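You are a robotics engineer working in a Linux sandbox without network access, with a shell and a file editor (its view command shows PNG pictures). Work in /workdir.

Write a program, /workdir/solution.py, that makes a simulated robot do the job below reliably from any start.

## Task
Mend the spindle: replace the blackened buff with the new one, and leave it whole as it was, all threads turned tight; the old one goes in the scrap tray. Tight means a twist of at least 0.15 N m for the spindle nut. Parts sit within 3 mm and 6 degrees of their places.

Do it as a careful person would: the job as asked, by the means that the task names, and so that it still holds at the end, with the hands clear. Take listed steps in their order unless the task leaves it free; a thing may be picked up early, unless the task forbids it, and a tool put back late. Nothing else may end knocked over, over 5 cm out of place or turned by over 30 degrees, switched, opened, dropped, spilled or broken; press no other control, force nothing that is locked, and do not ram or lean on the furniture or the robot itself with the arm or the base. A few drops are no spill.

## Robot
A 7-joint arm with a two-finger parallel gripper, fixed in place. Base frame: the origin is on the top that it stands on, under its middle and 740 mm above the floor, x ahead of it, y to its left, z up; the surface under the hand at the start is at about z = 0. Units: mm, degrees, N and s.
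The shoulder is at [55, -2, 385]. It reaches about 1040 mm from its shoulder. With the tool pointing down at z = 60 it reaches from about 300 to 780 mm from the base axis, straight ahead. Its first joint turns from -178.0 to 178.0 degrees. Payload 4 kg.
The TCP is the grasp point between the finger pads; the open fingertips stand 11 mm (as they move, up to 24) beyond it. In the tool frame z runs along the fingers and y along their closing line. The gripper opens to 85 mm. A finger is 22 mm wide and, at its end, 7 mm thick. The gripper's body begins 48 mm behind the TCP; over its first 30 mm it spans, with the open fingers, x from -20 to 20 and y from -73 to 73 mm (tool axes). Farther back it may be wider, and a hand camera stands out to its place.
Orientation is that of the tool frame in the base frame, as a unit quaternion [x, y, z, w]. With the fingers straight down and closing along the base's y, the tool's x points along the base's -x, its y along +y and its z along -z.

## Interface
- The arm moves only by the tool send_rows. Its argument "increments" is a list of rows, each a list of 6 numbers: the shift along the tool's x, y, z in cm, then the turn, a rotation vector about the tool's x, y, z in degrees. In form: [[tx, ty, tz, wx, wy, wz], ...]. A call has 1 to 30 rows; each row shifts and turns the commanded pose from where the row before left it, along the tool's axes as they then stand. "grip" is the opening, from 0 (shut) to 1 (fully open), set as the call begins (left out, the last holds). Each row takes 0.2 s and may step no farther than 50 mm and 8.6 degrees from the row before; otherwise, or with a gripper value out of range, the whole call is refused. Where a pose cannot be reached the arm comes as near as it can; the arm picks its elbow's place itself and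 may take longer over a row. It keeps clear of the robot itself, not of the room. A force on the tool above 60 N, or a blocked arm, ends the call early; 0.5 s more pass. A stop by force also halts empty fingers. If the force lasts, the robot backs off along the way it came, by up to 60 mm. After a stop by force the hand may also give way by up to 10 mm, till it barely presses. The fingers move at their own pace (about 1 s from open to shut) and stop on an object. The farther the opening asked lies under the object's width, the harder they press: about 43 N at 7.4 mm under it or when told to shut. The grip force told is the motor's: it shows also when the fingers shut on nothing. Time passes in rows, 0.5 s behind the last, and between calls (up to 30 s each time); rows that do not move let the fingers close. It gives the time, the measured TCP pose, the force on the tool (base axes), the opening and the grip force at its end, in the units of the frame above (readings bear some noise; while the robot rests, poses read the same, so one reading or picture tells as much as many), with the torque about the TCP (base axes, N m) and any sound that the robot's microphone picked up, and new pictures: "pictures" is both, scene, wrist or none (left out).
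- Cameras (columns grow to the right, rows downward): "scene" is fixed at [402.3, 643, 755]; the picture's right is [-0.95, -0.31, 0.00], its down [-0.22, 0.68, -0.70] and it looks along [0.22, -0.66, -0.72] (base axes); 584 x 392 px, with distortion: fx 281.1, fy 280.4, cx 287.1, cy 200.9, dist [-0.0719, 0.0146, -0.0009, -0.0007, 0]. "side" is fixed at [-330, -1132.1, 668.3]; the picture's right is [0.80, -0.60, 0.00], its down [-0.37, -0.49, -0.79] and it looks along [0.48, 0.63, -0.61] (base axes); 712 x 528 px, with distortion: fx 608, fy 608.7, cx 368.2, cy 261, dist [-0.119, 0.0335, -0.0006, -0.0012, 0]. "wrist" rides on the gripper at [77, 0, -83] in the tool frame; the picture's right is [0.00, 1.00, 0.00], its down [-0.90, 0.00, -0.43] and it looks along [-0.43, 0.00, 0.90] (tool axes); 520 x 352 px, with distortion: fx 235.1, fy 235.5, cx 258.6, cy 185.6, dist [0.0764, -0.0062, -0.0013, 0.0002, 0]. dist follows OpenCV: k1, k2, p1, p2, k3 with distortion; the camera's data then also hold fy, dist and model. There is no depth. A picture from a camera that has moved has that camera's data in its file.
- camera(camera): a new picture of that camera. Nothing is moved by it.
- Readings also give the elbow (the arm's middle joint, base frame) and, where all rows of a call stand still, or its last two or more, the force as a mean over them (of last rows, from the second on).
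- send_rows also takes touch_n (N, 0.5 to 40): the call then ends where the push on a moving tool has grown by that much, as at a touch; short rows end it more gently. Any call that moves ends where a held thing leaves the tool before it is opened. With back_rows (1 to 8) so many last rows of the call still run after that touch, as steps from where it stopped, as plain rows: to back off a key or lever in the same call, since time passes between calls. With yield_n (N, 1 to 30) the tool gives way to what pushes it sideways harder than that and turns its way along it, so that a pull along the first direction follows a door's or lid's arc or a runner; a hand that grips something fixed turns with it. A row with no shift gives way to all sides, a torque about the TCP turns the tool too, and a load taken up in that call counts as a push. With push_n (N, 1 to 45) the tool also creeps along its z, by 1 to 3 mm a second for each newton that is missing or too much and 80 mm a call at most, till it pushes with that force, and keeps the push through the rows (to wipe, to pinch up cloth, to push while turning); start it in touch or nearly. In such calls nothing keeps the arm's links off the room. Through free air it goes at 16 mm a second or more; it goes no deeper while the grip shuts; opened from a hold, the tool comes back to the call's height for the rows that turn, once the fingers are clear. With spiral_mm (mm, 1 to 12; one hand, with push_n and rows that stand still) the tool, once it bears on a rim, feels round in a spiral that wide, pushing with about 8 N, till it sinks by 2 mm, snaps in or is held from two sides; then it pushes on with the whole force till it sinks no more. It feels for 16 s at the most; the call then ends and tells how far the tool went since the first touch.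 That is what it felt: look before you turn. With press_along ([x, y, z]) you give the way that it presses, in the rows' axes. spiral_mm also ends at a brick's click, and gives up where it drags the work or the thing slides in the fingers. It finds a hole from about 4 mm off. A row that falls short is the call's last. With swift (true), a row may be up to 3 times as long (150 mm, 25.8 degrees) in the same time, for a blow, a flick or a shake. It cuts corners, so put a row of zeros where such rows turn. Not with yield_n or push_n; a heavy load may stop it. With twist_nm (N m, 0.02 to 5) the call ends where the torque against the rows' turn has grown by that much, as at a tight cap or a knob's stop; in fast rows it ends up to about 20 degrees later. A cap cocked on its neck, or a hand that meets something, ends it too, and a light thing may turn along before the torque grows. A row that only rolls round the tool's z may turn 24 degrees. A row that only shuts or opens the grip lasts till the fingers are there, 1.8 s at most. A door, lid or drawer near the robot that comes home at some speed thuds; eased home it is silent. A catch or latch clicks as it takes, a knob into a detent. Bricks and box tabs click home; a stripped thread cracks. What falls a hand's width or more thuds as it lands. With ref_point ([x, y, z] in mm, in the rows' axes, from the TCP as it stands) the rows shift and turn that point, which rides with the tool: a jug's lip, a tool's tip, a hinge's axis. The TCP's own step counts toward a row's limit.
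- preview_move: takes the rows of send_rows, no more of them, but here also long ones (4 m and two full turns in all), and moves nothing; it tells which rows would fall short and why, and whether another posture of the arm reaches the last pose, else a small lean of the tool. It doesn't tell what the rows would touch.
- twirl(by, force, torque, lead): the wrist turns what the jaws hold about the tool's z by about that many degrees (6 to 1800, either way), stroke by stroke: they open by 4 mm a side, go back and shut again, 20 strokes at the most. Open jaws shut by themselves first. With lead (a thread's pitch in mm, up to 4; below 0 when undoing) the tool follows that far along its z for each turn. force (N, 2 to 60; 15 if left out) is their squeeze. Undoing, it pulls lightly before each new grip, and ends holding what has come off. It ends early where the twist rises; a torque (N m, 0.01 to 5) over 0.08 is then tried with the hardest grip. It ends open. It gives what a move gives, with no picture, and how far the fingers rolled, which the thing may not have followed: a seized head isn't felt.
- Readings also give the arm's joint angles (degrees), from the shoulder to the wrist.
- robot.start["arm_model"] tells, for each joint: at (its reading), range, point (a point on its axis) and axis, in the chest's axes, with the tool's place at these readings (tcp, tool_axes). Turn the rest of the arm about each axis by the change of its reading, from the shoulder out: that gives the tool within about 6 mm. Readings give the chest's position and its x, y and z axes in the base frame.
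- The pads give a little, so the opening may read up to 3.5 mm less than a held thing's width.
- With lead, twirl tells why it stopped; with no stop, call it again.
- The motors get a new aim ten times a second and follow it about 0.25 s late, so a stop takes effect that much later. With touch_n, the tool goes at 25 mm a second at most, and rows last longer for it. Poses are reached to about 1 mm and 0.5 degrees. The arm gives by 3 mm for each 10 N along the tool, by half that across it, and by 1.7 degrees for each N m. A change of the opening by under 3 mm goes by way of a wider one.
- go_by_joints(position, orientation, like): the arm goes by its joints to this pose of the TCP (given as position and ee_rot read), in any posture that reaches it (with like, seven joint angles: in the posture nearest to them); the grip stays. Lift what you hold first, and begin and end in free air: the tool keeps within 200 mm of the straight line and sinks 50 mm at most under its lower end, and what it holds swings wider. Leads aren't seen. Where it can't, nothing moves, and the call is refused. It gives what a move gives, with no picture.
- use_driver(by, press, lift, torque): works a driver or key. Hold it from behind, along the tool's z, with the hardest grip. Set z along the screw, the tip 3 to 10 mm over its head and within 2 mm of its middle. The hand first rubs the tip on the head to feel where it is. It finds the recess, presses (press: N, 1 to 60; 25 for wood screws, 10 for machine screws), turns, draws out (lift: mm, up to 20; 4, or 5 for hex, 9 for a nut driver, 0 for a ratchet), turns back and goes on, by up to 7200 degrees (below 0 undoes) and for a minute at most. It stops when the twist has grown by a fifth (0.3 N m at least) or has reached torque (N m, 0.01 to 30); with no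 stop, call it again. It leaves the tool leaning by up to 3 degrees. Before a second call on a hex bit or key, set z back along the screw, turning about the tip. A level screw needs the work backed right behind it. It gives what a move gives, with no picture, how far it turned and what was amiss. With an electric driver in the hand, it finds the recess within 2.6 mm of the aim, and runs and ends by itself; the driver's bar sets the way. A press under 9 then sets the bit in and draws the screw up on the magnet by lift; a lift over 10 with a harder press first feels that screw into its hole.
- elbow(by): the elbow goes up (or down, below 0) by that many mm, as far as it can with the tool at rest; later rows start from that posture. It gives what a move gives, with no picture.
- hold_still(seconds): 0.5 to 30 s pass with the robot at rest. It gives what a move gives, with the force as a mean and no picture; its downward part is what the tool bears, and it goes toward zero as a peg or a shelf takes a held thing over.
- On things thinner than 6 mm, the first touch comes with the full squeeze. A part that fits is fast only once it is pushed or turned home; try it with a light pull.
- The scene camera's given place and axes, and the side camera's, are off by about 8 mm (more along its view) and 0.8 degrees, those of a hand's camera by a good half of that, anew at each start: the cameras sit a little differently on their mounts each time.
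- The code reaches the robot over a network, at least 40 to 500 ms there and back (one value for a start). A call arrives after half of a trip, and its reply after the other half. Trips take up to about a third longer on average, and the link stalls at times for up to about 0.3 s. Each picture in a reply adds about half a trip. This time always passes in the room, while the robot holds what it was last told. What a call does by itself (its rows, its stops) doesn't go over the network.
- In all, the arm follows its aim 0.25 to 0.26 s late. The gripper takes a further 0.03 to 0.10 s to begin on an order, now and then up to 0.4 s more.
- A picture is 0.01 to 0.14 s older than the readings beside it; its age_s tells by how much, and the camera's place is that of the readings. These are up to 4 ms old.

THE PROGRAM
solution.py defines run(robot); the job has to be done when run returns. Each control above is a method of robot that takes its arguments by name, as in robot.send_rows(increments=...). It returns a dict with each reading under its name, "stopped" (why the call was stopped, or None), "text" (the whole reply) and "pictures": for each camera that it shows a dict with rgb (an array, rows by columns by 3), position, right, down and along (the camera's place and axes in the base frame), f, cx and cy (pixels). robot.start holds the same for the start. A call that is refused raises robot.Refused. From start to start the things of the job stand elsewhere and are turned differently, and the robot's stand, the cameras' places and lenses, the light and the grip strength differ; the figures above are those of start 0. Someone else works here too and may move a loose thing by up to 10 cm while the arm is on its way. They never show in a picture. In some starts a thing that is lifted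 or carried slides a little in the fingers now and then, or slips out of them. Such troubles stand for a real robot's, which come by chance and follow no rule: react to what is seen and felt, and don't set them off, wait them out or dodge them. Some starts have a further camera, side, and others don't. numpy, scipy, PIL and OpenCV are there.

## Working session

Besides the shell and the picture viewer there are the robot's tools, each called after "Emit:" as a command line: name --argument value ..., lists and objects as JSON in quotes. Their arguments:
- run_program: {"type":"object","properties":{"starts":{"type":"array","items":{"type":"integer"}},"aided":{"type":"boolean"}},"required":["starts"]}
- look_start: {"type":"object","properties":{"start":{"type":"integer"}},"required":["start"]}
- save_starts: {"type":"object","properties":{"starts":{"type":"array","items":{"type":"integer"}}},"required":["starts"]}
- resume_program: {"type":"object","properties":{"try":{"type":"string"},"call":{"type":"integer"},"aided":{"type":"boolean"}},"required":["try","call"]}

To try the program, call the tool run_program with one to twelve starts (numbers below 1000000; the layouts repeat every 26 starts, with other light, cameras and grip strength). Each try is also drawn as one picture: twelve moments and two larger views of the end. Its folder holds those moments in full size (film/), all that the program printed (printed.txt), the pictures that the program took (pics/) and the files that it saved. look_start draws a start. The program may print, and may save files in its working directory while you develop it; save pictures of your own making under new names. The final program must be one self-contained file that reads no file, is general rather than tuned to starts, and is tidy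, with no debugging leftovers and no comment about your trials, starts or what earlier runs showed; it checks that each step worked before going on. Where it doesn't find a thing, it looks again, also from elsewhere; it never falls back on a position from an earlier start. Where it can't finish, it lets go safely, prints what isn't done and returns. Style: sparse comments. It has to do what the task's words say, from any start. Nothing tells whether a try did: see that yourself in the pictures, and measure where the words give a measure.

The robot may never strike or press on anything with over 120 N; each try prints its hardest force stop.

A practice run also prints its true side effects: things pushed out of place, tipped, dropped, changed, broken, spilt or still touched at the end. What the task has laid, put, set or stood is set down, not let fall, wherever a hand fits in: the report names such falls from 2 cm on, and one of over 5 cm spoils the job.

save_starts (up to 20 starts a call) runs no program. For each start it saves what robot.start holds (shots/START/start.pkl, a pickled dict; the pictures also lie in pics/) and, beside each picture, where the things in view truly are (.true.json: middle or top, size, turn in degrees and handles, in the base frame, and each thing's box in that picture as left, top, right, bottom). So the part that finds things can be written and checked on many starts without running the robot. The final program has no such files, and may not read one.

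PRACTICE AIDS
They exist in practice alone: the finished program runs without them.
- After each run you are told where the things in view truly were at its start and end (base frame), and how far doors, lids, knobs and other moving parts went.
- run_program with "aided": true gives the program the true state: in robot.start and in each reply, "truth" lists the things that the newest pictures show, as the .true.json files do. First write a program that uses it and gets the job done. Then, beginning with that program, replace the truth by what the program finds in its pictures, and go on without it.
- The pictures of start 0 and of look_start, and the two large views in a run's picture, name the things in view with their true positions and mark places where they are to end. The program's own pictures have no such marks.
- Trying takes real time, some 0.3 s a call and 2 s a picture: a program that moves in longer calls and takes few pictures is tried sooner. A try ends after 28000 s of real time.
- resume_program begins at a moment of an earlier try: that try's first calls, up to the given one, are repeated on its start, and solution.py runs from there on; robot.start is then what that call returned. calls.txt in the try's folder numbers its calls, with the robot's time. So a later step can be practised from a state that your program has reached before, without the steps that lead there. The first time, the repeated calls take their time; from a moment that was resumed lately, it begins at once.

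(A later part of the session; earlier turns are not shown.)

View /workdir/z.png

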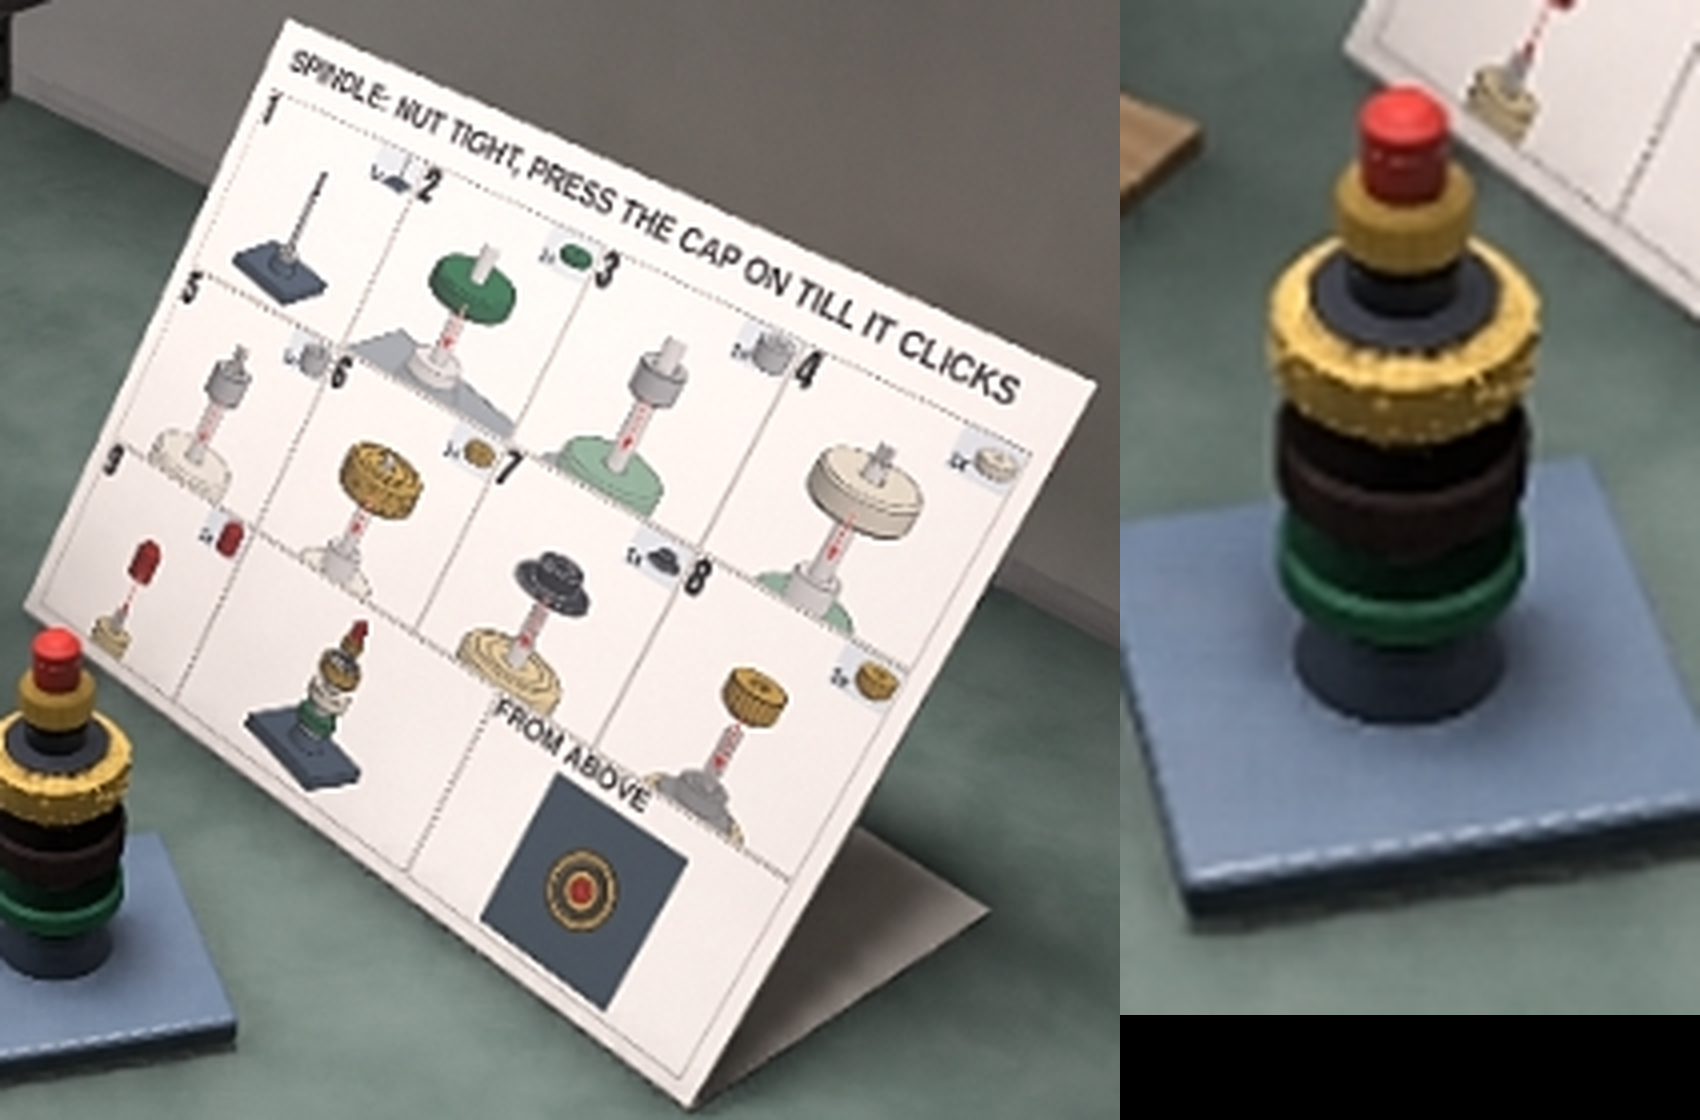

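View /workdir/m_scene0.png

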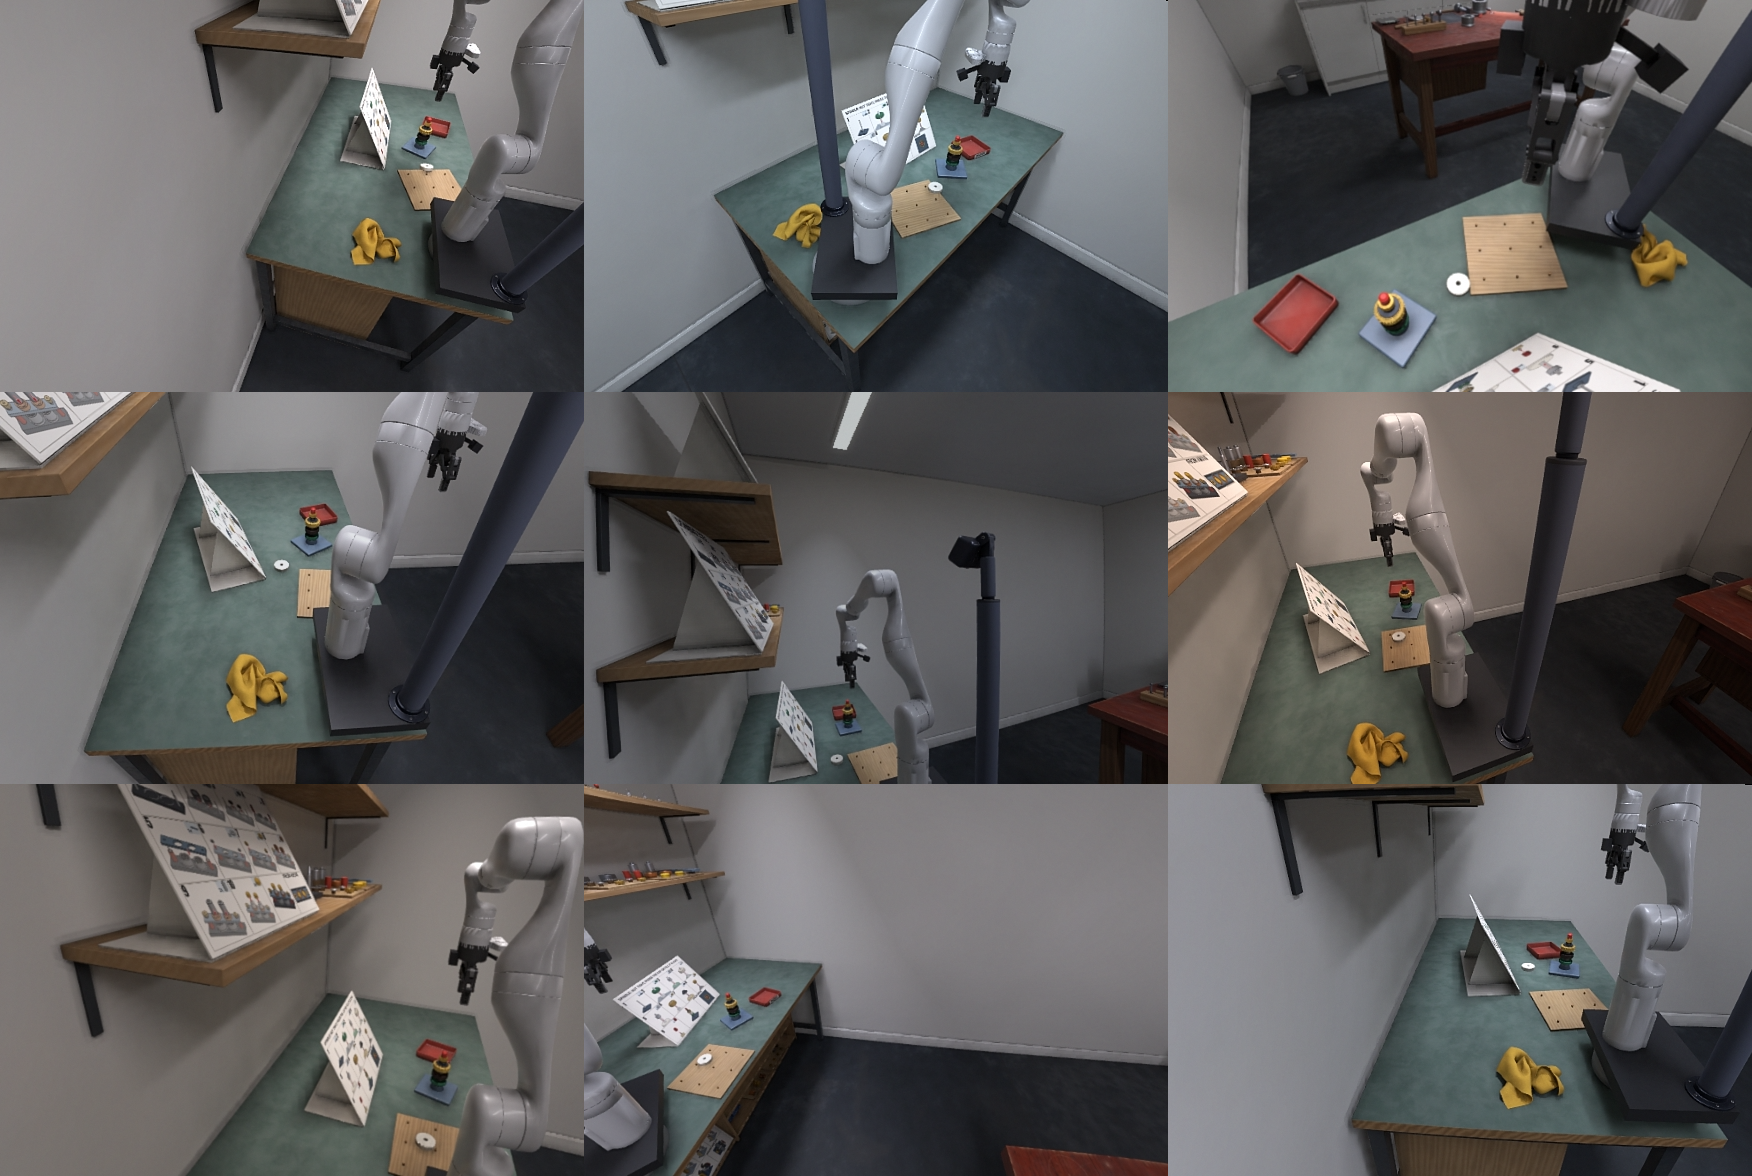

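View /workdir/m_wrist0.png

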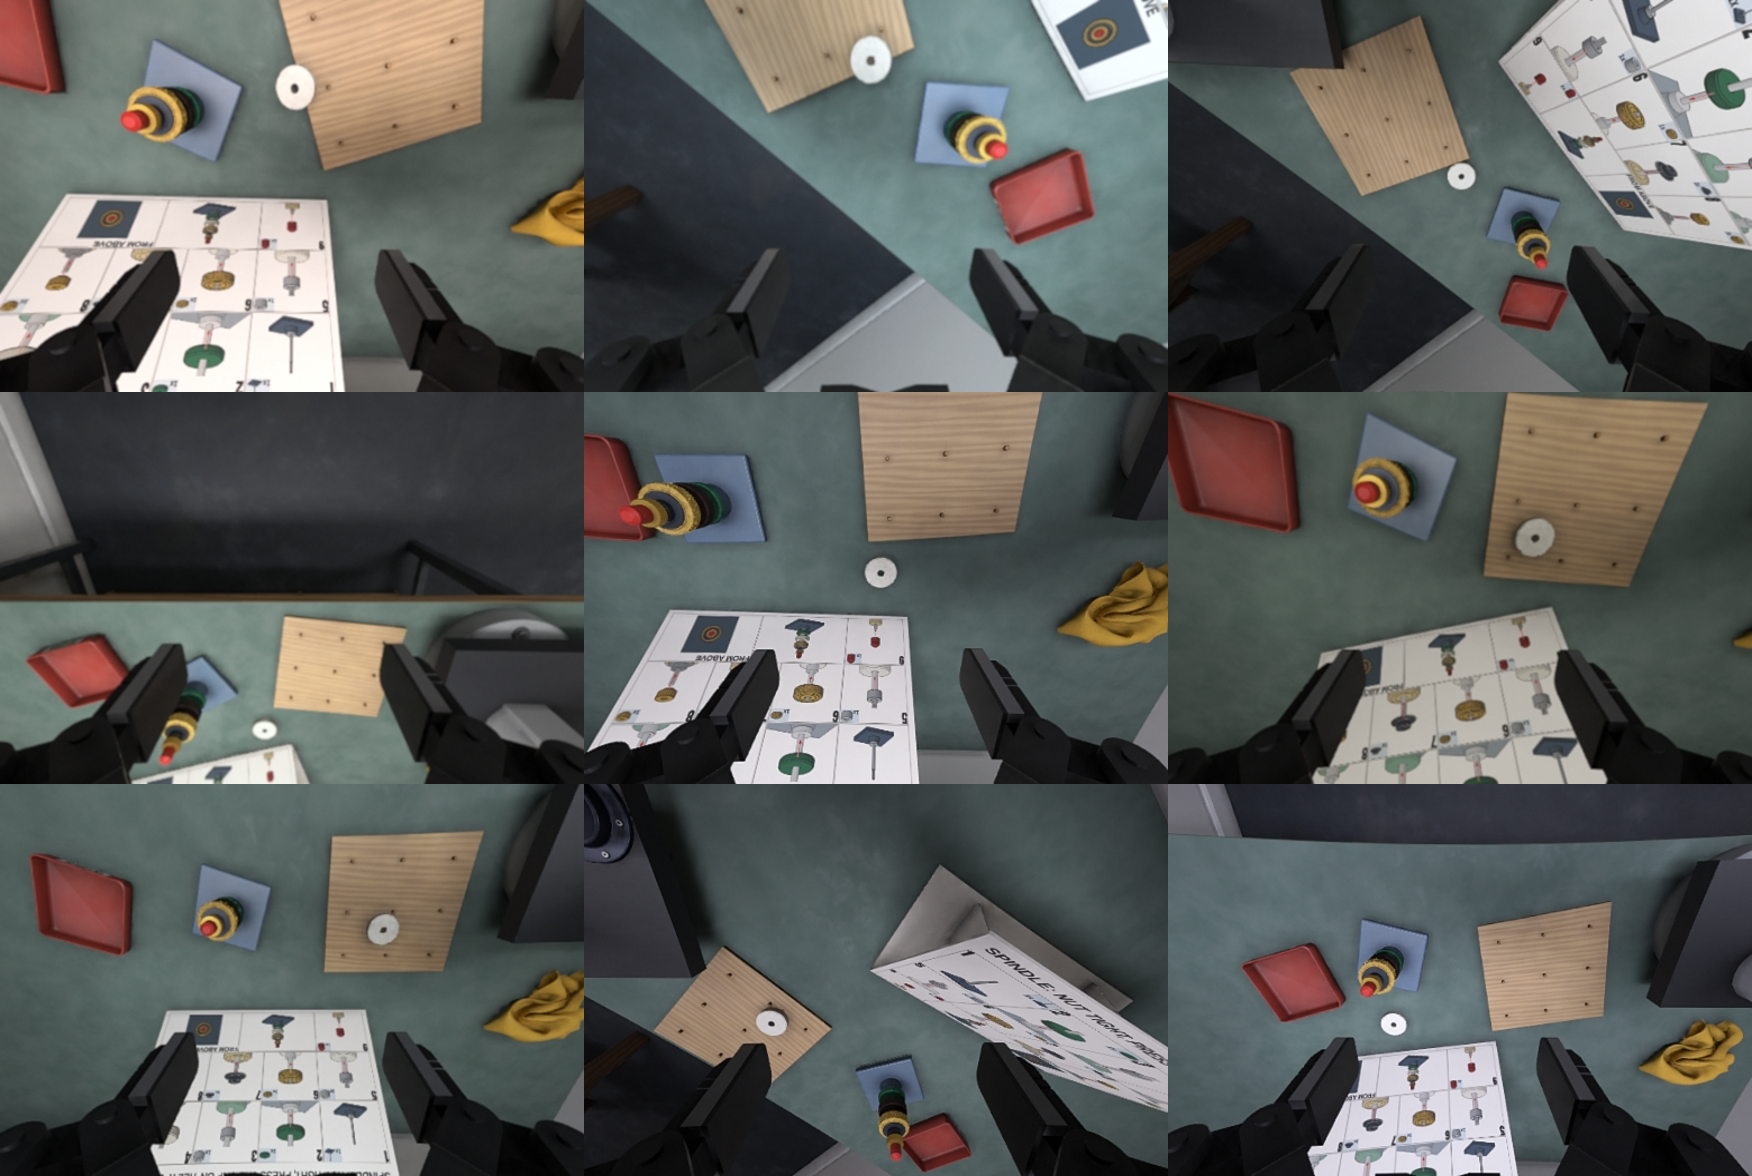

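```bash
mkdir -p /workdir/dev && cd /workdir/dev && cat > lib0.py <<'E'
import numpy as np, pickle
from scipy.spatial.transform import Rotation as Rot
np.set_printoptions(precision=2, suppress=True, linewidth=160)
UP=np.array([0,0,1.])
def ori(psi,tilt=0):
    a,t=np.radians([psi,tilt]); o=np.array([np.cos(a),np.sin(a),0])
    z=np.sin(t)*o-np.cos(t)*UP; x=np.cos(t)*o+np.sin(t)*UP
    return np.column_stack([x,np.cross(z,x),z])
class Arm:
    def __init__(s,robot):
        s.r=robot; s.take(robot.start); s.n=0; s.T={}; s.tr(robot.start)
    def tr(s,o):
        t=o.get('truth')
        if t:
            if isinstance(t,dict): t=t.get('things',t)
            for k in t: s.T[k['name']]=k
    def take(s,o):
        s.o=o; s.p=np.array(o['position'],float); s.R=Rot.from_quat(o['ee_rot']).as_matrix()
    def log(s,tag,o):
        s.take(o); s.tr(o)
        print(tag,'t',o['clock'],'p',s.p,'z',s.R[:,2].round(3),'F',o['force'],'M',o['ft_torque'],'gap',o['finger_gap'],o['finger_force'],'stop',o['stopped'],{k:v for k,v in o.items() if k not in('clock','position','ee_rot','force','ft_torque','finger_gap','finger_force','stopped','text','pictures','truth','joint angles','elbow','chest position','chest axes')})
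        return o
    def rows(s,p,R,step=40,turn=8):
        p=np.array(p,float); rv=Rot.from_matrix(s.R.T@R).as_rotvec(degrees=True)
        n=max(1,int(np.ceil(max(np.linalg.norm(p-s.p)/step,np.linalg.norm(rv)/turn))))
        out=[]; Rc=s.R.copy(); dR=Rot.from_rotvec(rv/n,degrees=True).as_matrix()
        for i in range(n):
            out.append([*(Rc.T@(p-s.p)/n/10),*(rv/n)]); Rc=Rc@dR
        return [[float(v) for v in r] for r in out]
    def move(s,p,R=None,step=40,turn=8,tag='move',still=0,**k):
        R=s.R if R is None else R
        rows=s.rows(p,R,step,turn)+[[0]*6]*still
        while rows:
            o=s.r.send_rows(increments=rows[:30],**k); rows=rows[30:]
            s.log(tag,o)
            if o['stopped']: break
        return o
    def rel(s,d,**k): return s.move(s.p+np.array(d,float),**k)
    def grip(s,mm,n=1,**k):
        return s.log('grip',s.r.send_rows(increments=[[0]*6]*n,grip=float(np.clip(mm/85,0,1)),**k))
    def pic(s,name,cam='wrist'):
        o=s.r.camera(camera=cam); s.tr(o)
        d=dict(o['pictures'][cam]); d['p']=s.p; d['R']=s.R; d['truth']=o.get('truth'); d['gap']=s.o['finger_gap']
        pickle.dump(d,open(name+'.pkl','wb')); return o
E
cat > e1.py <<'E'
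def run(robot):
    A=Arm(robot)
    print(robot.start['truth'])
    S=np.array(A.T['spindle stand']['centre'],float); S[2]=0
    psi=np.degrees(np.arctan2(S[1],S[0]))
    A.move(S+[0,0,300],ori(psi)); print(A.o['text'])
    A.move(S+[0,0,300],ori(psi))
    A.move(S+[0,0,300],ori(psi))
    o=A.pic('a0'); print(o.keys(), o['text'])
    A.move(S+[0,0,200],ori(psi)); A.pic('a1')
    A.move(S+[0,0,200],ori(psi,43)); A.pic('a2')
    out=ori(psi)[:,0]
    A.move(S-70*out+[0,0,200],ori(psi,80))
    A.move(S-70*out+[0,0,110],ori(psi,80)); A.pic('a3'); A.pic('a3s','side')
    A.move(S-70*out+[0,0,220],ori(psi,80))
    A.move(S+[0,0,220],ori(psi))
    A.move(S+[0,0,185],ori(psi)); A.grip(40); A.pic('a4')
    A.move(S+[0,0,170],ori(psi),step=10);A.move(S+[0,0,170],ori(psi),step=10)
    A.pic('a5s','side')
    A.grip(0,3); A.pic('a5')
    for i in range(8):
        A.rel([0,0,2.5],still=2)
    A.rel([0,0,20],still=2); A.pic('a6'); A.pic('a6s','side')
    print(A.T)
E
cat lib0.py e1.py > ../solution.py
```

```text
(no output)
```

Emit:
run_program --starts '[0]' --aided true

```text
start 0: the program ran to its end; ended at 42 s after 33 calls; force stops 0; side effects: tip guard is still touched; picture: runs/003_start0/film.png
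truly, at the start (base frame, mm): spindle stand middle [130.0, -566.0, 77.0], turned -116.0 degrees; green abrasive wheel middle [130.0, -566.0, 46.0], turned -116.0 degrees; buff middle [104.0, -414.0, 15.0], turned 135.0 degrees; stitched cotton wheel middle [130.0, -566.0, 105.0], turned -116.0 degrees; clamp flange middle [130.0, -566.0, 120.0], turned -116.0 degrees; spindle nut middle [130.0, -566.0, 134.0], turned -116.0 degrees; tip cap middle [130.0, -566.0, 153.0], turned -116.0 degrees; blackened buff middle [130.0, -566.0, 74.0], turned -116.0 degrees; worn tray top [43.0, -777.0, 4.0], turned -102.0 degrees; spindle leaflet middle [367.0, -573.0, 133.0], turned -91.0 degrees; spares board middle [79.0, -294.0, 9.0], turned -72.0 degrees
truly, at the end (base frame, mm): spindle stand middle [130.0, -566.0, 77.0], turned -116.0 degrees; green abrasive wheel middle [130.0, -566.0, 46.0], turned -116.0 degrees; buff middle [104.0, -414.0, 15.0], turned 135.0 degrees; stitched cotton wheel middle [130.0, -566.0, 105.0], turned -116.0 degrees; clamp flange middle [130.0, -566.0, 120.0], turned -116.0 degrees; spindle nut middle [130.0, -566.0, 134.0], turned -116.0 degrees; tip cap middle [131.0, -566.0, 194.0], turned -117.0 degrees; blackened buff middle [130.0, -566.0, 74.0], turned -116.0 degrees; worn tray top [43.0, -777.0, 4.0], turned -102.0 degrees; spindle leaflet middle [367.0, -573.0, 133.0], turned -91.0 degrees; scrap tray middle [43.0, -777.0, 15.0], turned -102.0 degrees; spares board middle [79.0, -294.0, 9.0], turned -72.0 degrees
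 about the tool's z of": [350.0, -30.0]}
move t 39.8 p [ 130.7 -565.2  190. ] z [-0.01  0.   -1.  ] F [0.5, -0.3, -0.8] M [0.0, 0.0, -0.04] gap 17.3 42.5 stop None {'mean force': [0.25, 0.15, -0.27], "joints allow a turn about the tool's z of": [350.0, -30.0]}
move t 41.2 p [ 130.8 -566.3  210.1] z [-0.01  0.   -1.  ] F [0.2, 0.3, -0.7] M [-0.03, -0.01, 0.01] gap 17.3 42.3 stop None {'mean force': [-0.26, 0.27, 0.42], "joints allow a turn about the tool's z of": [350.0, -30.0]}
{'spindle stand': {'name': 'spindle stand', 'centre': [130.0, -566.0, 77.0], 'size': [120.0, 120.0, 155.0], 'yaw': -116.0, 'tilt': 0, 'foot_top_z': [0.0, 155.0]}, 'green abrasive wheel': {'name': 'green abrasive wheel', 'centre': [130.0, -566.0, 46.0], 'size': [52.0, 52.0, 12.0], 'yaw': -116.0, 'tilt': 0, 'foot_top_z': [40.0, 52.0]}, 'buff': {'name': 'buff', 'centre': [104.0, -414.0, 15.0], 'size': [52.0, 52.0, 16.0], 'yaw': 135.0, 'tilt': 18, 'foot_top_z': [-3.0, 33.0]}, 'stitched cotton wheel': {'name': 'stitched cotton wheel', 'centre': [130.0, -566.0, 105.0], 'size': [52.0, 52.0, 18.0], 'yaw': -116.0, 'tilt': 0, 'foot_top_z': [96.0, 114.0]}, 'clamp flange': {'name': 'clamp flange', 'centre': [130.0, -566.0, 120.0], 'size': [39.0, 39.0, 12.0], 'yaw': -116.0, 'tilt': 0, 'foot_top_z': [114.0, 126.0]}, 'spindle nut': {'name': 'spindle nut', 'centre': [130.0, -566.0, 134.0], 'size': [27.0, 27.0, 15.0], 'yaw': -116.0, 'tilt': 0, 'foot_top_z': [127.0, 142.0]}, 'tip cap': {'name': 'tip cap', 'centre': [131.0, -566.0, 194.0], 'size': [18.0, 18.0, 20.0], 'yaw': -117.0, 'tilt': 0, 'foot_top_z': [184.0, 204.0]}, 'blackened buff': {'name': 'blackened buff', 'centre': [130.0, -566.0, 74.0], 'size': [52.0, 52.0, 16.0], 'yaw': -116.0, 'tilt': 0, 'foot_top_z': [66.0, 82.0]}, 'worn tray': {'name': 'worn tray',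 'top': [43.0, -777.0, 4.0], 'size': [124.0, 124.0], 'yaw': -102.0}, 'spindle leaflet': {'name': 'spindle leaflet', 'centre': [367.0, -573.0, 133.0], 'size': [420.0, 193.0, 265.0], 'yaw': -91.0, 'tilt': 0, 'foot_top_z': [0.0, 265.0]}, 'spares board': {'name': 'spares board', 'centre': [79.0, -294.0, 9.0], 'size': [230.0, 230.0, 17.0], 'yaw': -72.0, 'tilt': 0, 'foot_top_z': [0.0, 17.0]}, 'scrap tray': {'name': 'scrap tray', 'centre': [43.0, -777.0, 15.0], 'size': [130.0, 130.0, 30.0], 'yaw': -102.0, 'tilt': 0, 'foot_top_z': [0.0, 30.0]}, 'wheel spacer': {'name': 'wheel spacer', 'centre': [130.0, -566.0, 89.0], 'size': [23.0, 24.0, 14.0], 'yaw': -116.0, 'tilt': 0, 'foot_top_z': [82.0, 96.0]}}
```

```bash
cd /workdir; ls runs runs/003_start0 runs/003_start0/pics; cut -c1-330 runs/003_start0/printed.txt | sed -n '2,70p'
```

```text
runs:
003_start0

runs/003_start0:
a0.pkl
a1.pkl
a2.pkl
a3.pkl
a3s.pkl
a4.pkl
a5.pkl
a5s.pkl
a6.pkl
a6s.pkl
calls.txt
film
film.png
pics
printed.txt
solution.py

runs/003_start0/pics:
000_scene.json
000_scene.png
000_side.json
000_side.png
000_wrist.json
000_wrist.png
005_wrist.json
005_wrist.png
007_wrist.json
007_wrist.png
009_wrist.json
009_wrist.png
013_wrist.json
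013_wrist.png
014_side.json
014_side.png
021_wrist.json
021_wrist.png
024_side.json
024_side.png
026_wrist.json
026_wrist.png
039_wrist.json
039_wrist.png
040_side.json
040_side.png
move t 3.3 p [ 129.2 -566.6  301.3] z [-0. -0. -1.] F [0.3, 0.8, 0.4] M [-0.04, -0.01, 0.0] gap 84.8 0.0 stop None {"joints allow a turn about the tool's z of": [210.0, -200.0]}
clock: 3.3
position: [129.2, -566.6, 301.3]
ee_rot: [0.783, -0.623, 0.0, 0.001]
force: [0.3, 0.8, 0.4]
ft_torque: [-0.04, -0.01, 0.0]
finger_gap: 84.8
finger_force: 0.0
joint angles: [-92.5, 41.7, -19.0, 67.1, 13.2, 73.1, -2.7]
elbow: [42.5, -277.8, 701.8]
joints allow a turn about the tool's z of: [210.0, -200.0]
chest position: [-0.1, 0.1, 384.8]
chest axes: [[1.0, 0.0, 0.0], [0.0, 1.0, 0.0], [0.0, 0.0, 1.0]]
move t 4.2 p [ 130.6 -565.7  300.2] z [-0. -0. -1.] F [0.2, -0.6, 0.1] M [0.0, 0.01, 0.04] gap 84.8 0.0 stop None {"joints allow a turn about the tool's z of": [210.0, -200.0]}
move t 5.2 p [ 129.8 -566.7  299.8] z [ 0.01  0.01 -1.  ] F [-0.5, 0.0, 0.1] M [0.02, 0.01, -0.01] gap 84.8 0.0 stop None {"joints allow a turn about the tool's z of": [210.0, -200.0]}
dict_keys(['stopped', 'text', 'taken', 'truth', 'pictures']) taken
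move t 7.1 p [ 130.  -564.6  199.4] z [-0. -0. -1.] F [0.4, -0.1, -0.5] M [0.03, 0.02, 0.0] gap 84.8 0.0 stop None {"joints allow a turn about the tool's z of": [220.0, -210.0]}
move t 9.7 p [ 129.6 -567.8  199.2] z [ 0.16 -0.66 -0.73] F [-0.7, -0.1, -0.2] M [-0.03, 0.0, 0.03] gap 84.8 0.0 stop None {"joints allow a turn about the tool's z of": [320.0, -290.0]}
move t 12.9 p [ 115.2 -498.3  199.8] z [ 0.21 -0.96 -0.17] F [0.6, 0.1, -0.3] M [-0.1, 0.0, -0.02] gap 84.8 0.1 stop None {"joints allow a turn about the tool's z of": [290.0, -150.0]}
move t 14.4 p [ 113.6 -495.9  109.8] z [ 0.22 -0.96 -0.17] F [0.3, -0.3, 0.3] M [0.02, 0.02, 0.01] gap 84.8 0.1 stop None {"joints allow a turn about the tool's z of": [270.0, -140.0]}
move t 17.6 p [ 113.2 -498.5  210.2] z [ 0.22 -0.96 -0.18] F [0.3, 0.2, 0.1] M [0.01, 0.01, 0.0] gap 84.8 0.0 stop None {'out of reach, approached as far as the arm can': 'row 3 (row 3: joint 4 at its end (1 is at the shoulder); short by 10.0 mm and 0.0 degrees)', "joints allow a turn about the tool's z of": [290.0, -110.0]}
move t 18.5 p [ 113.2 -499.2  209.3] z [ 0.22 -0.96 -0.18] F [0.5, 0.3, 0.3] M [-0.01, 0.02, 0.03] gap 84.8 0.1 stop None {'out of reach, approached as far as the arm can': 'row 1 (row 1: joint 4 at its end (1 is at the shoulder); short by 6.0 mm and 8.0 degrees)', "joints allow a turn about the tool's z of": [290.0, -110.0]}
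move t 22.2 p [ 131.  -567.   186.1] z [ 0.    0.01 -1.  ] F [0.8, -1.4, -0.5] M [0.11, 0.01, 0.01] gap 84.8 0.0 stop None {"joints allow a turn about the tool's z of": [350.0, -30.0]}
grip t 23.8 p [ 131.1 -567.1  185.6] z [-0.    0.01 -1.  ] F [-1.2, -0.6, -0.2] M [0.0, 0.03, 0.01] gap 40.6 0.0 stop None {'mean force': [-0.07, 0.29, 0.19], "joints allow a turn about the tool's z of": [350.0, -30.0]}
move t 25.3 p [ 129.2 -566.2  170.2] z [ 0.01 -0.   -1.  ] F [-0.5, -0.7, -0.6] M [0.03, -0.01, 0.03] gap 40.6 0.0 stop None {"joints allow a turn about the tool's z of": [320.0, -30.0]}
move t 26.3 p [ 130.7 -565.9  169. ] z [-0.01  0.   -1.  ] F [0.2, 0.5, 0.0] M [-0.01, 0.01, 0.01] gap 40.6 0.1 stop None {"joints allow a turn about the tool's z of": [320.0, -30.0]}
grip t 28.6 p [ 130.5 -566.   169.3] z [-0.01  0.   -1.  ] F [-0.2, -0.4, 0.5] M [0.05, 0.01, -0.02] gap 17.3 43.1 stop None {'mean force': [-0.14, 0.05, 0.11], "joints allow a turn about the tool's z of": [320.0, -30.0]}
move t 30.3 p [ 130.5 -565.9  169.3] z [-0.01  0.   -1.  ] F [1.3, -4.1, -5.9] M [-0.02, 0.0, 0.04] gap 17.3 42.5 stop None {'mean force': [0.87, -4.25, -5.85], "joints allow a turn about the tool's z of": [320.0, -30.0]}
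move t 31.7 p [ 130.5 -565.7  174.6] z [-0.01  0.   -1.  ] F [-0.2, -0.3, 0.7] M [0.04, 0.01, 0.01] gap 17.3 43.0 stop None {'mean force': [0.0, 0.5, 0.06], "joints allow a turn about the tool's z of": [350.0, -30.0], 'heard': 'pop'}
move t 33.0 p [ 130.9 -566.3  177.6] z [-0.01  0.   -1.  ] F [0.3, -0.1, 0.4] M [0.0, -0.02, -0.01] gap 17.3 42.7 stop None {'mean force': [-0.06, -0.24, 0.24], "joints allow a turn about the tool's z of": [350.0, -30.0]}
move t 34.4 p [ 130.5 -565.6  179.9] z [-0.01  0.   -1.  ] F [0.3, -0.5, -0.3] M [0.01, -0.02, 0.01] gap 17.3 42.9 stop None {'mean force': [-0.32, -0.06, 0.04], "joints allow a turn about the tool's z of": [350.0, -30.0]}
move t 35.8 p [ 130.5 -565.4  182.7] z [-0.01  0.   -1.  ] F [0.5, 0.1, -0.2] M [0.0, 0.02, 0.02] gap 17.3 42.9 stop None {'mean force': [-0.22, -0.04, 0.12], "joints allow a turn about the tool's z of": [350.0, -30.0]}
move t 37.1 p [ 130.5 -565.3  184.8] z [-0.01  0.   -1.  ] F [-0.4, -0.4, -0.8] M [0.0, 0.0, -0.02] gap 17.3 42.8 stop None {'mean force': [0.07, 0.09, 0.18], "joints allow a turn about the tool's z of": [350.0, -30.0]}
move t 38.5 p [ 131.2 -566.1  188.1] z [-0.01  0.   -1.  ] F [0.2, 0.1, -1.1] M [-0.01, 0.0, 0.01] gap 17.3 42.8 stop None {'mean force': [-0.01, -0.07, -0.19], "joints allow a turn about the tool's z of": [350.0, -30.0]}
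move t 39.8 p [ 130.7 -565.2  190. ] z [-0.01  0.   -1.  ] F [0.5, -0.3, -0.8] M [0.0, 0.0, -0.04] gap 17.3 42.5 stop None {'mean force': [0.25, 0.15, -0.27], "joints allow a turn about the tool's z of": [350.0, -30.0]}
move t 41.2 p [ 130.8 -566.3  210.1] z [-0.01  0.   -1.  ] F [0.2, 0.3, -0.7] M [-0.03, -0.01, 0.01] gap 17.3 42.3 stop None {'mean force': [-0.26, 0.27, 0.42], "joints allow a turn about the tool's z of": [350.0, -30.0]}
{'spindle stand': {'name': 'spindle stand', 'centre': [130.0, -566.0, 77.0], 'size': [120.0, 120.0, 155.0], 'yaw': -116.0, 'tilt': 0, 'foot_top_z': [0.0, 155.0]}, 'green abrasive wheel': {'name': 'green abrasive wheel', 'centre': [130.0, -566.0, 46.0], 'size': [52.0, 52.0, 12.0], 'yaw': -116.0, 'tilt': 0, 'foot_top_z': [40.0, 52
```

```bash
cd /workdir; cat > dev/mont.py <<'E'
import sys,pickle
from PIL import Image
import numpy as np
# usage: mont.py out cols scale files...   (file may carry :l,t,r,b)
out,cols,sc=sys.argv[1],int(sys.argv[2]),float(sys.argv[3]); ims=[]
for f in sys.argv[4:]:
    f,*c=f.split(':')
    im=Image.fromarray(pickle.load(open(f,'rb'))['rgb']) if f.endswith('pkl') else Image.open(f).convert('RGB')
    if c: im=im.crop(tuple(map(int,c[0].split(','))))
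    ims.append(im.resize((int(im.width*sc),int(im.height*sc)),Image.LANCZOS))
W=max(i.width for i in ims);H=max(i.height for i in ims)
M=Image.new('RGB',(W*cols,H*((len(ims)+cols-1)//cols)))
for k,i in enumerate(ims): M.paste(i,(k%cols*W,k//cols*H))
M.save(out)
E
R=runs/003_start0; python3 dev/mont.py z.png 3 1.2 $R/a0.pkl $R/a1.pkl $R/a2.pkl $R/a3.pkl $R/a5.pkl $R/a6.pkl $R/a3s.pkl:150,20,670,372 $R/a5s.pkl:150,20,670,372 $R/a6s.pkl:150,20,670,372; cat $R/calls.txt | head -12 | cut -c1-200
```

```text
1 3.3 s send_rows
2 4.2 s send_rows
3 5.2 s send_rows
4 5.4 s camera
5 7.1 s send_rows
6 7.3 s camera
7 9.7 s send_rows
8 9.9 s camera
9 12.9 s send_rows
10 14.4 s send_rows
11 14.6 s camera
12 15.0 s camera
```

View /workdir/z.png

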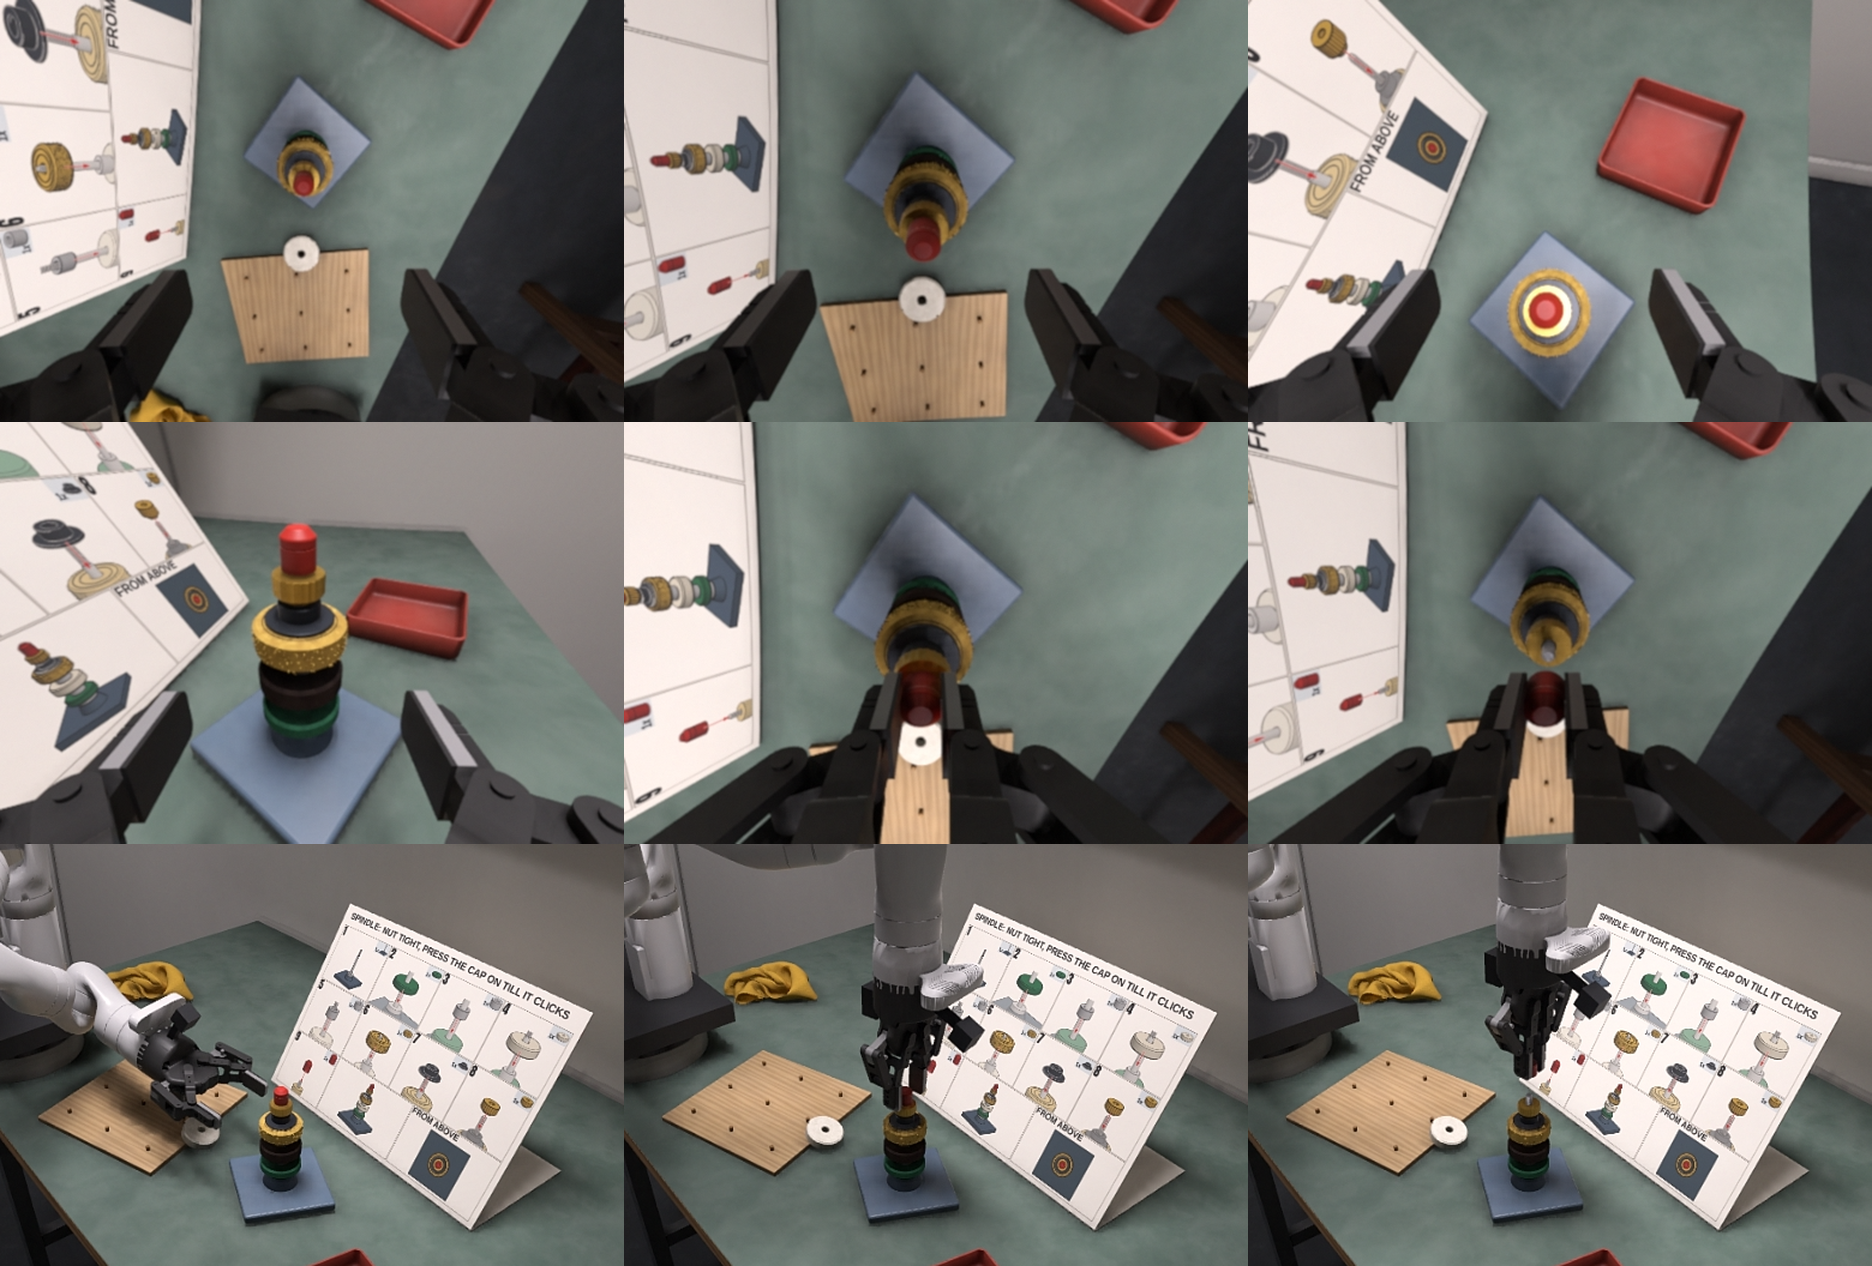

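```bash
cd /workdir/dev && cat > lib0.py <<'E'
import numpy as np, pickle
from scipy.spatial.transform import Rotation as Rot
np.set_printoptions(precision=1, suppress=True, linewidth=160)
UP=np.array([0,0,1.])
def ori(psi,tilt=0):
    a,t=np.radians([psi,tilt]); o=np.array([np.cos(a),np.sin(a),0])
    z=np.sin(t)*o-np.cos(t)*UP; x=np.cos(t)*o+np.sin(t)*UP
    return np.column_stack([x,np.cross(z,x),z])
SKIP=('clock','position','ee_rot','force','ft_torque','finger_gap','finger_force','stopped','text','pictures','truth','joint angles','elbow','chest position','chest axes',"joints allow a turn about the tool's z of",'mean force')
class Arm:
    def __init__(s,robot):
        s.r=robot; s.take(robot.start); s.n=0; s.T={}; s.tr(robot.start); s.sync()
    def sync(s): s.cp=s.p.copy(); s.cR=s.R.copy()
    def tr(s,o):
        t=o.get('truth')
        if t:
            if isinstance(t,dict): t=t.get('things',t)
            for k in t: s.T[k['name']]=k
    def take(s,o):
        s.o=o; s.p=np.array(o['position'],float); s.R=Rot.from_quat(o['ee_rot']).as_matrix()
    def log(s,tag,o):
        s.take(o); s.tr(o)
        print(tag,o['clock'],'p',s.p,'e',s.p-s.cp,Rot.from_matrix(s.R@s.cR.T).as_rotvec(degrees=True),'F',np.array(o.get('mean force',o['force'])),'M',o['ft_torque'],'g',o['finger_gap'],o['finger_force'],o['stopped'] or '',{k:v for k,v in o.items() if k not in SKIP} or '')
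        return o
    def rows(s,p,R,step=40,turn=8):
        p=np.array(p,float); rv=Rot.from_matrix(s.cR.T@R).as_rotvec(degrees=True)
        n=max(1,int(np.ceil(max(np.linalg.norm(p-s.cp)/step,np.linalg.norm(rv)/turn))))
        out=[]; Rc=s.cR.copy(); dR=Rot.from_rotvec(rv/n,degrees=True).as_matrix()
        for i in range(n):
            out.append([*(Rc.T@(p-s.cp)/n/10),*(rv/n)]); Rc=Rc@dR
        return [[float(v) for v in r] for r in out]
    def move(s,p,R=None,step=40,turn=8,tag='move',still=0,**k):
        R=s.cR if R is None else R
        rows=s.rows(p,R,step,turn)+[[0]*6]*still
        s.cp=np.array(p,float); s.cR=R
        while rows:
            o=s.r.send_rows(increments=rows[:30],**k); rows=rows[30:]
            s.log(tag,o)
            if o['stopped']: s.cp=s.p.copy(); break
        return o
    def rel(s,d,**k): return s.move(s.cp+np.array(d,float),**k)
    def grip(s,mm,n=1,**k):
        return s.log('grip',s.r.send_rows(increments=[[0]*6]*n,grip=float(np.clip(mm/85,0,1)),**k))
    def pic(s,name,cam='wrist'):
        o=s.r.camera(camera=cam); s.tr(o)
        d=dict(o['pictures'][cam]); d['p']=s.p; d['R']=s.R; d['truth']=o.get('truth'); d['gap']=s.o['finger_gap']
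        pickle.dump(d,open(name+'.pkl','wb')); return o
    def show(s,*names):
        for n in names:
            t=s.T.get(n); print('   TRUE',n,t and (t['centre'],t['yaw'],t['tilt']))
E
cat > e2.py <<'E'
def run(robot):
    A=Arm(robot)
    S=np.array(A.T['spindle stand']['centre'],float); S[2]=0
    psi=np.degrees(np.arctan2(S[1],S[0])); R=ori(psi); out=R[:,0]; lat=R[:,1]
    A.move(S+[0,0,220],R,grip=.5)
    A.move(S+[0,0,170],step=15); A.grip(0,2)
    A.rel([0,0,12],step=3); A.rel([0,0,40])
    P=np.array([20,-480,0.])
    A.move(P+[0,0,220]); A.move(P+[0,0,40]); A.move(P+[0,0,20],step=2,touch_n=3); A.rel([0,0,0],still=2)
    A.grip(40); A.rel([0,0,60]); A.pic('b0'); A.show('tip cap')
    A.move(P+[0,0,220]); A.move(S+[0,0,220]); A.move(S+[0,0,153],step=15); A.pic('b1')
    A.grip(20,2); A.grip(35)
    for i in range(4):
        o=robot.twirl(by=-360,force=30,lead=-1.5); A.log('twirl',o); A.sync(); A.pic('c%d'%i); A.show('spindle nut'); print(o['joint angles'])
        if i==0: print(o['text'])
        if o['finger_force']>5: break
E
cat lib0.py e2.py > ../solution.py
```

```text
(no output)
```

Emit:
run_program --starts '[0]' --aided true

```text
start 0: the program ran to its end; ended at 179 s after 26 calls; force stops 0; side effects: none; picture: runs/004_start0/film.png
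truly, at the start (base frame, mm): spindle stand middle [130.0, -566.0, 77.0], turned -116.0 degrees; green abrasive wheel middle [130.0, -566.0, 46.0], turned -116.0 degrees; buff middle [104.0, -414.0, 15.0], turned 135.0 degrees; stitched cotton wheel middle [130.0, -566.0, 105.0], turned -116.0 degrees; clamp flange middle [130.0, -566.0, 120.0], turned -116.0 degrees; spindle nut middle [130.0, -566.0, 134.0], turned -116.0 degrees; tip cap middle [130.0, -566.0, 153.0], turned -116.0 degrees; blackened buff middle [130.0, -566.0, 74.0], turned -116.0 degrees; worn tray top [43.0, -777.0, 4.0], turned -102.0 degrees; spindle leaflet middle [367.0, -573.0, 133.0], turned -91.0 degrees; spares board middle [79.0, -294.0, 9.0], turned -72.0 degrees
truly, at the end (base frame, mm): spindle stand middle [130.0, -566.0, 77.0], turned -116.0 degrees; green abrasive wheel middle [130.0, -566.0, 46.0], turned -116.0 degrees; buff middle [104.0, -414.0, 15.0], turned 135.0 degrees; stitched cotton wheel middle [130.0, -566.0, 105.0], turned -116.0 degrees; clamp flange middle [130.0, -566.0, 120.0], turned -116.0 degrees; spindle nut middle [130.0, -566.0, 139.0], turned -108.0 degrees; tip cap middle [20.0, -480.0, 10.0], turned -116.0 degrees; blackened buff middle [130.0, -566.0, 74.0], turned -116.0 degrees; worn tray top [43.0, -777.0, 4.0], turned -102.0 degrees; spindle leaflet middle [367.0, -573.0, 133.0], turned -91.0 degrees; scrap tray middle [43.0, -777.0, 15.0], turned -102.0 degrees; spares board middle [79.0, -294.0, 9.0], turned -72.0 degrees
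2   26.2] e [ 0.  -0.1  0. ] [ 0.  -0.2 -0. ] F [-0.1  0.2  0.4] M [0.02, 0.01, 0.03] g 17.0 42.8  
grip 17.9 p [  19.6 -480.2   26.1] e [ 0.  -0.1 -0.1] [ 0.1 -0.1 -0.2] F [-0.1 -0.3  0.1] M [-0.03, -0.02, -0.02] g 40.4 0.0  
move 19.2 p [  19.  -479.8   85.1] e [-0.6  0.3 -1.1] [ 0.  -0.2 -0. ] F [0.1 0.1 0.2] M [-0.02, 0.01, -0.01] g 40.4 0.0  
   TRUE tip cap ([20.0, -480.0, 10.0], -116.0, 0)
move 21.1 p [  20.6 -481.8  219.5] e [ 0.6 -1.8 -0.5] [-0.1 -0.1 -0.1] F [ 0.5  0.8 -1.1] M [-0.03, 0.02, 0.02] g 40.4 0.0  
move 22.6 p [ 131.5 -566.5  218.3] e [ 1.5 -0.5 -1.7] [ 0.2  0.  -0.1] F [ 0.7 -0.3  0.9] M [0.03, 0.03, 0.01] g 40.4 0.2  
move 24.4 p [ 130.1 -565.8  153.2] e [0.1 0.2 0.2] [ 0.  -0.2 -0.2] F [ 0.3 -0.2 -0.3] M [-0.03, -0.03, 0.03] g 40.4 0.0  
grip 26.5 p [ 130.3 -565.7  153.2] e [0.3 0.3 0.2] [ 0.  -0.2 -0.2] F [0.3 0.1 0. ] M [0.01, 0.01, -0.03] g 27.7 41.7  
grip 27.7 p [ 130.3 -565.7  153.1] e [0.3 0.3 0.1] [ 0.  -0.2 -0.2] F [ 0.1 -0.1  0.1] M [0.0, 0.04, 0.01] g 34.6 0.1  
twirl 63.9 p [ 130.4 -566.   154.1] e [0.4 0.  1.1] [ -0.3   0.5 179. ] F [0.1 0.1 0.1] M [0.0, -0.02, 0.0] g 41.2 0.0  {'fingers rolled': -360.0, 'strokes': 4}
   TRUE spindle nut ([130.0, -566.0, 136.0], -110.0, 0)
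[-105.8, 59.2, -46.7, 77.0, 44.9, 62.4, 154.6]
clock: 63.9
position: [130.4, -566.0, 154.1]
ee_rot: [0.63, 0.777, -0.001, 0.003]
force: [0.5, -0.7, 0.5]
mean force: [0.09, 0.05, 0.08]
ft_torque: [0.0, -0.02, 0.0]
finger_gap: 41.2
finger_force: 0.0
joint angles: [-105.8, 59.2, -46.7, 77.0, 44.9, 62.4, 154.6]
elbow: [-45.5, -342.4, 602.3]
chest position: [-0.1, 0.1, 384.8]
chest axes: [[1.0, 0.0, 0.0], [0.0, 1.0, 0.0], [0.0, 0.0, 1.0]]
fingers rolled: -360.0
strokes: 4
twirl 102.4 p [ 130.1 -565.5  155.8] e [-0.3  0.5  1.7] [ 0.1 -0.2  0. ] F [-0.   0.1  0.2] M [-0.02, 0.01, 0.0] g 41.2 0.1  {'fingers rolled': -360.0, 'strokes': 3}
   TRUE spindle nut ([130.0, -566.0, 137.0], -109.0, 0)
[-103.0, 56.4, -39.4, 77.3, 37.7, 59.2, 159.0]
twirl 140.5 p [ 130.2 -566.5  158.1] e [ 0.1 -1.   2.3] [0.2 0.1 0.1] F [ 0.   0.  -0.1] M [0.01, 0.01, 0.03] g 41.2 0.1  {'fingers rolled': -360.0, 'strokes': 3}
   TRUE spindle nut ([130.0, -566.0, 138.0], -109.0, 0)
[-101.0, 55.1, -35.2, 76.8, 33.4, 58.4, 162.0]
twirl 179.0 p [ 130.3 -565.9  159.8] e [0.1 0.6 1.7] [0.1 0.3 0. ] F [ 0.  -0.2 -0.1] M [-0.02, -0.03, 0.01] g 41.2 0.0  {'fingers rolled': -360.0, 'strokes': 3}
   TRUE spindle nut ([130.0, -566.0, 139.0], -108.0, 0)
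[-99.6, 54.3, -32.5, 76.6, 30.9, 58.0, 163.5]
```

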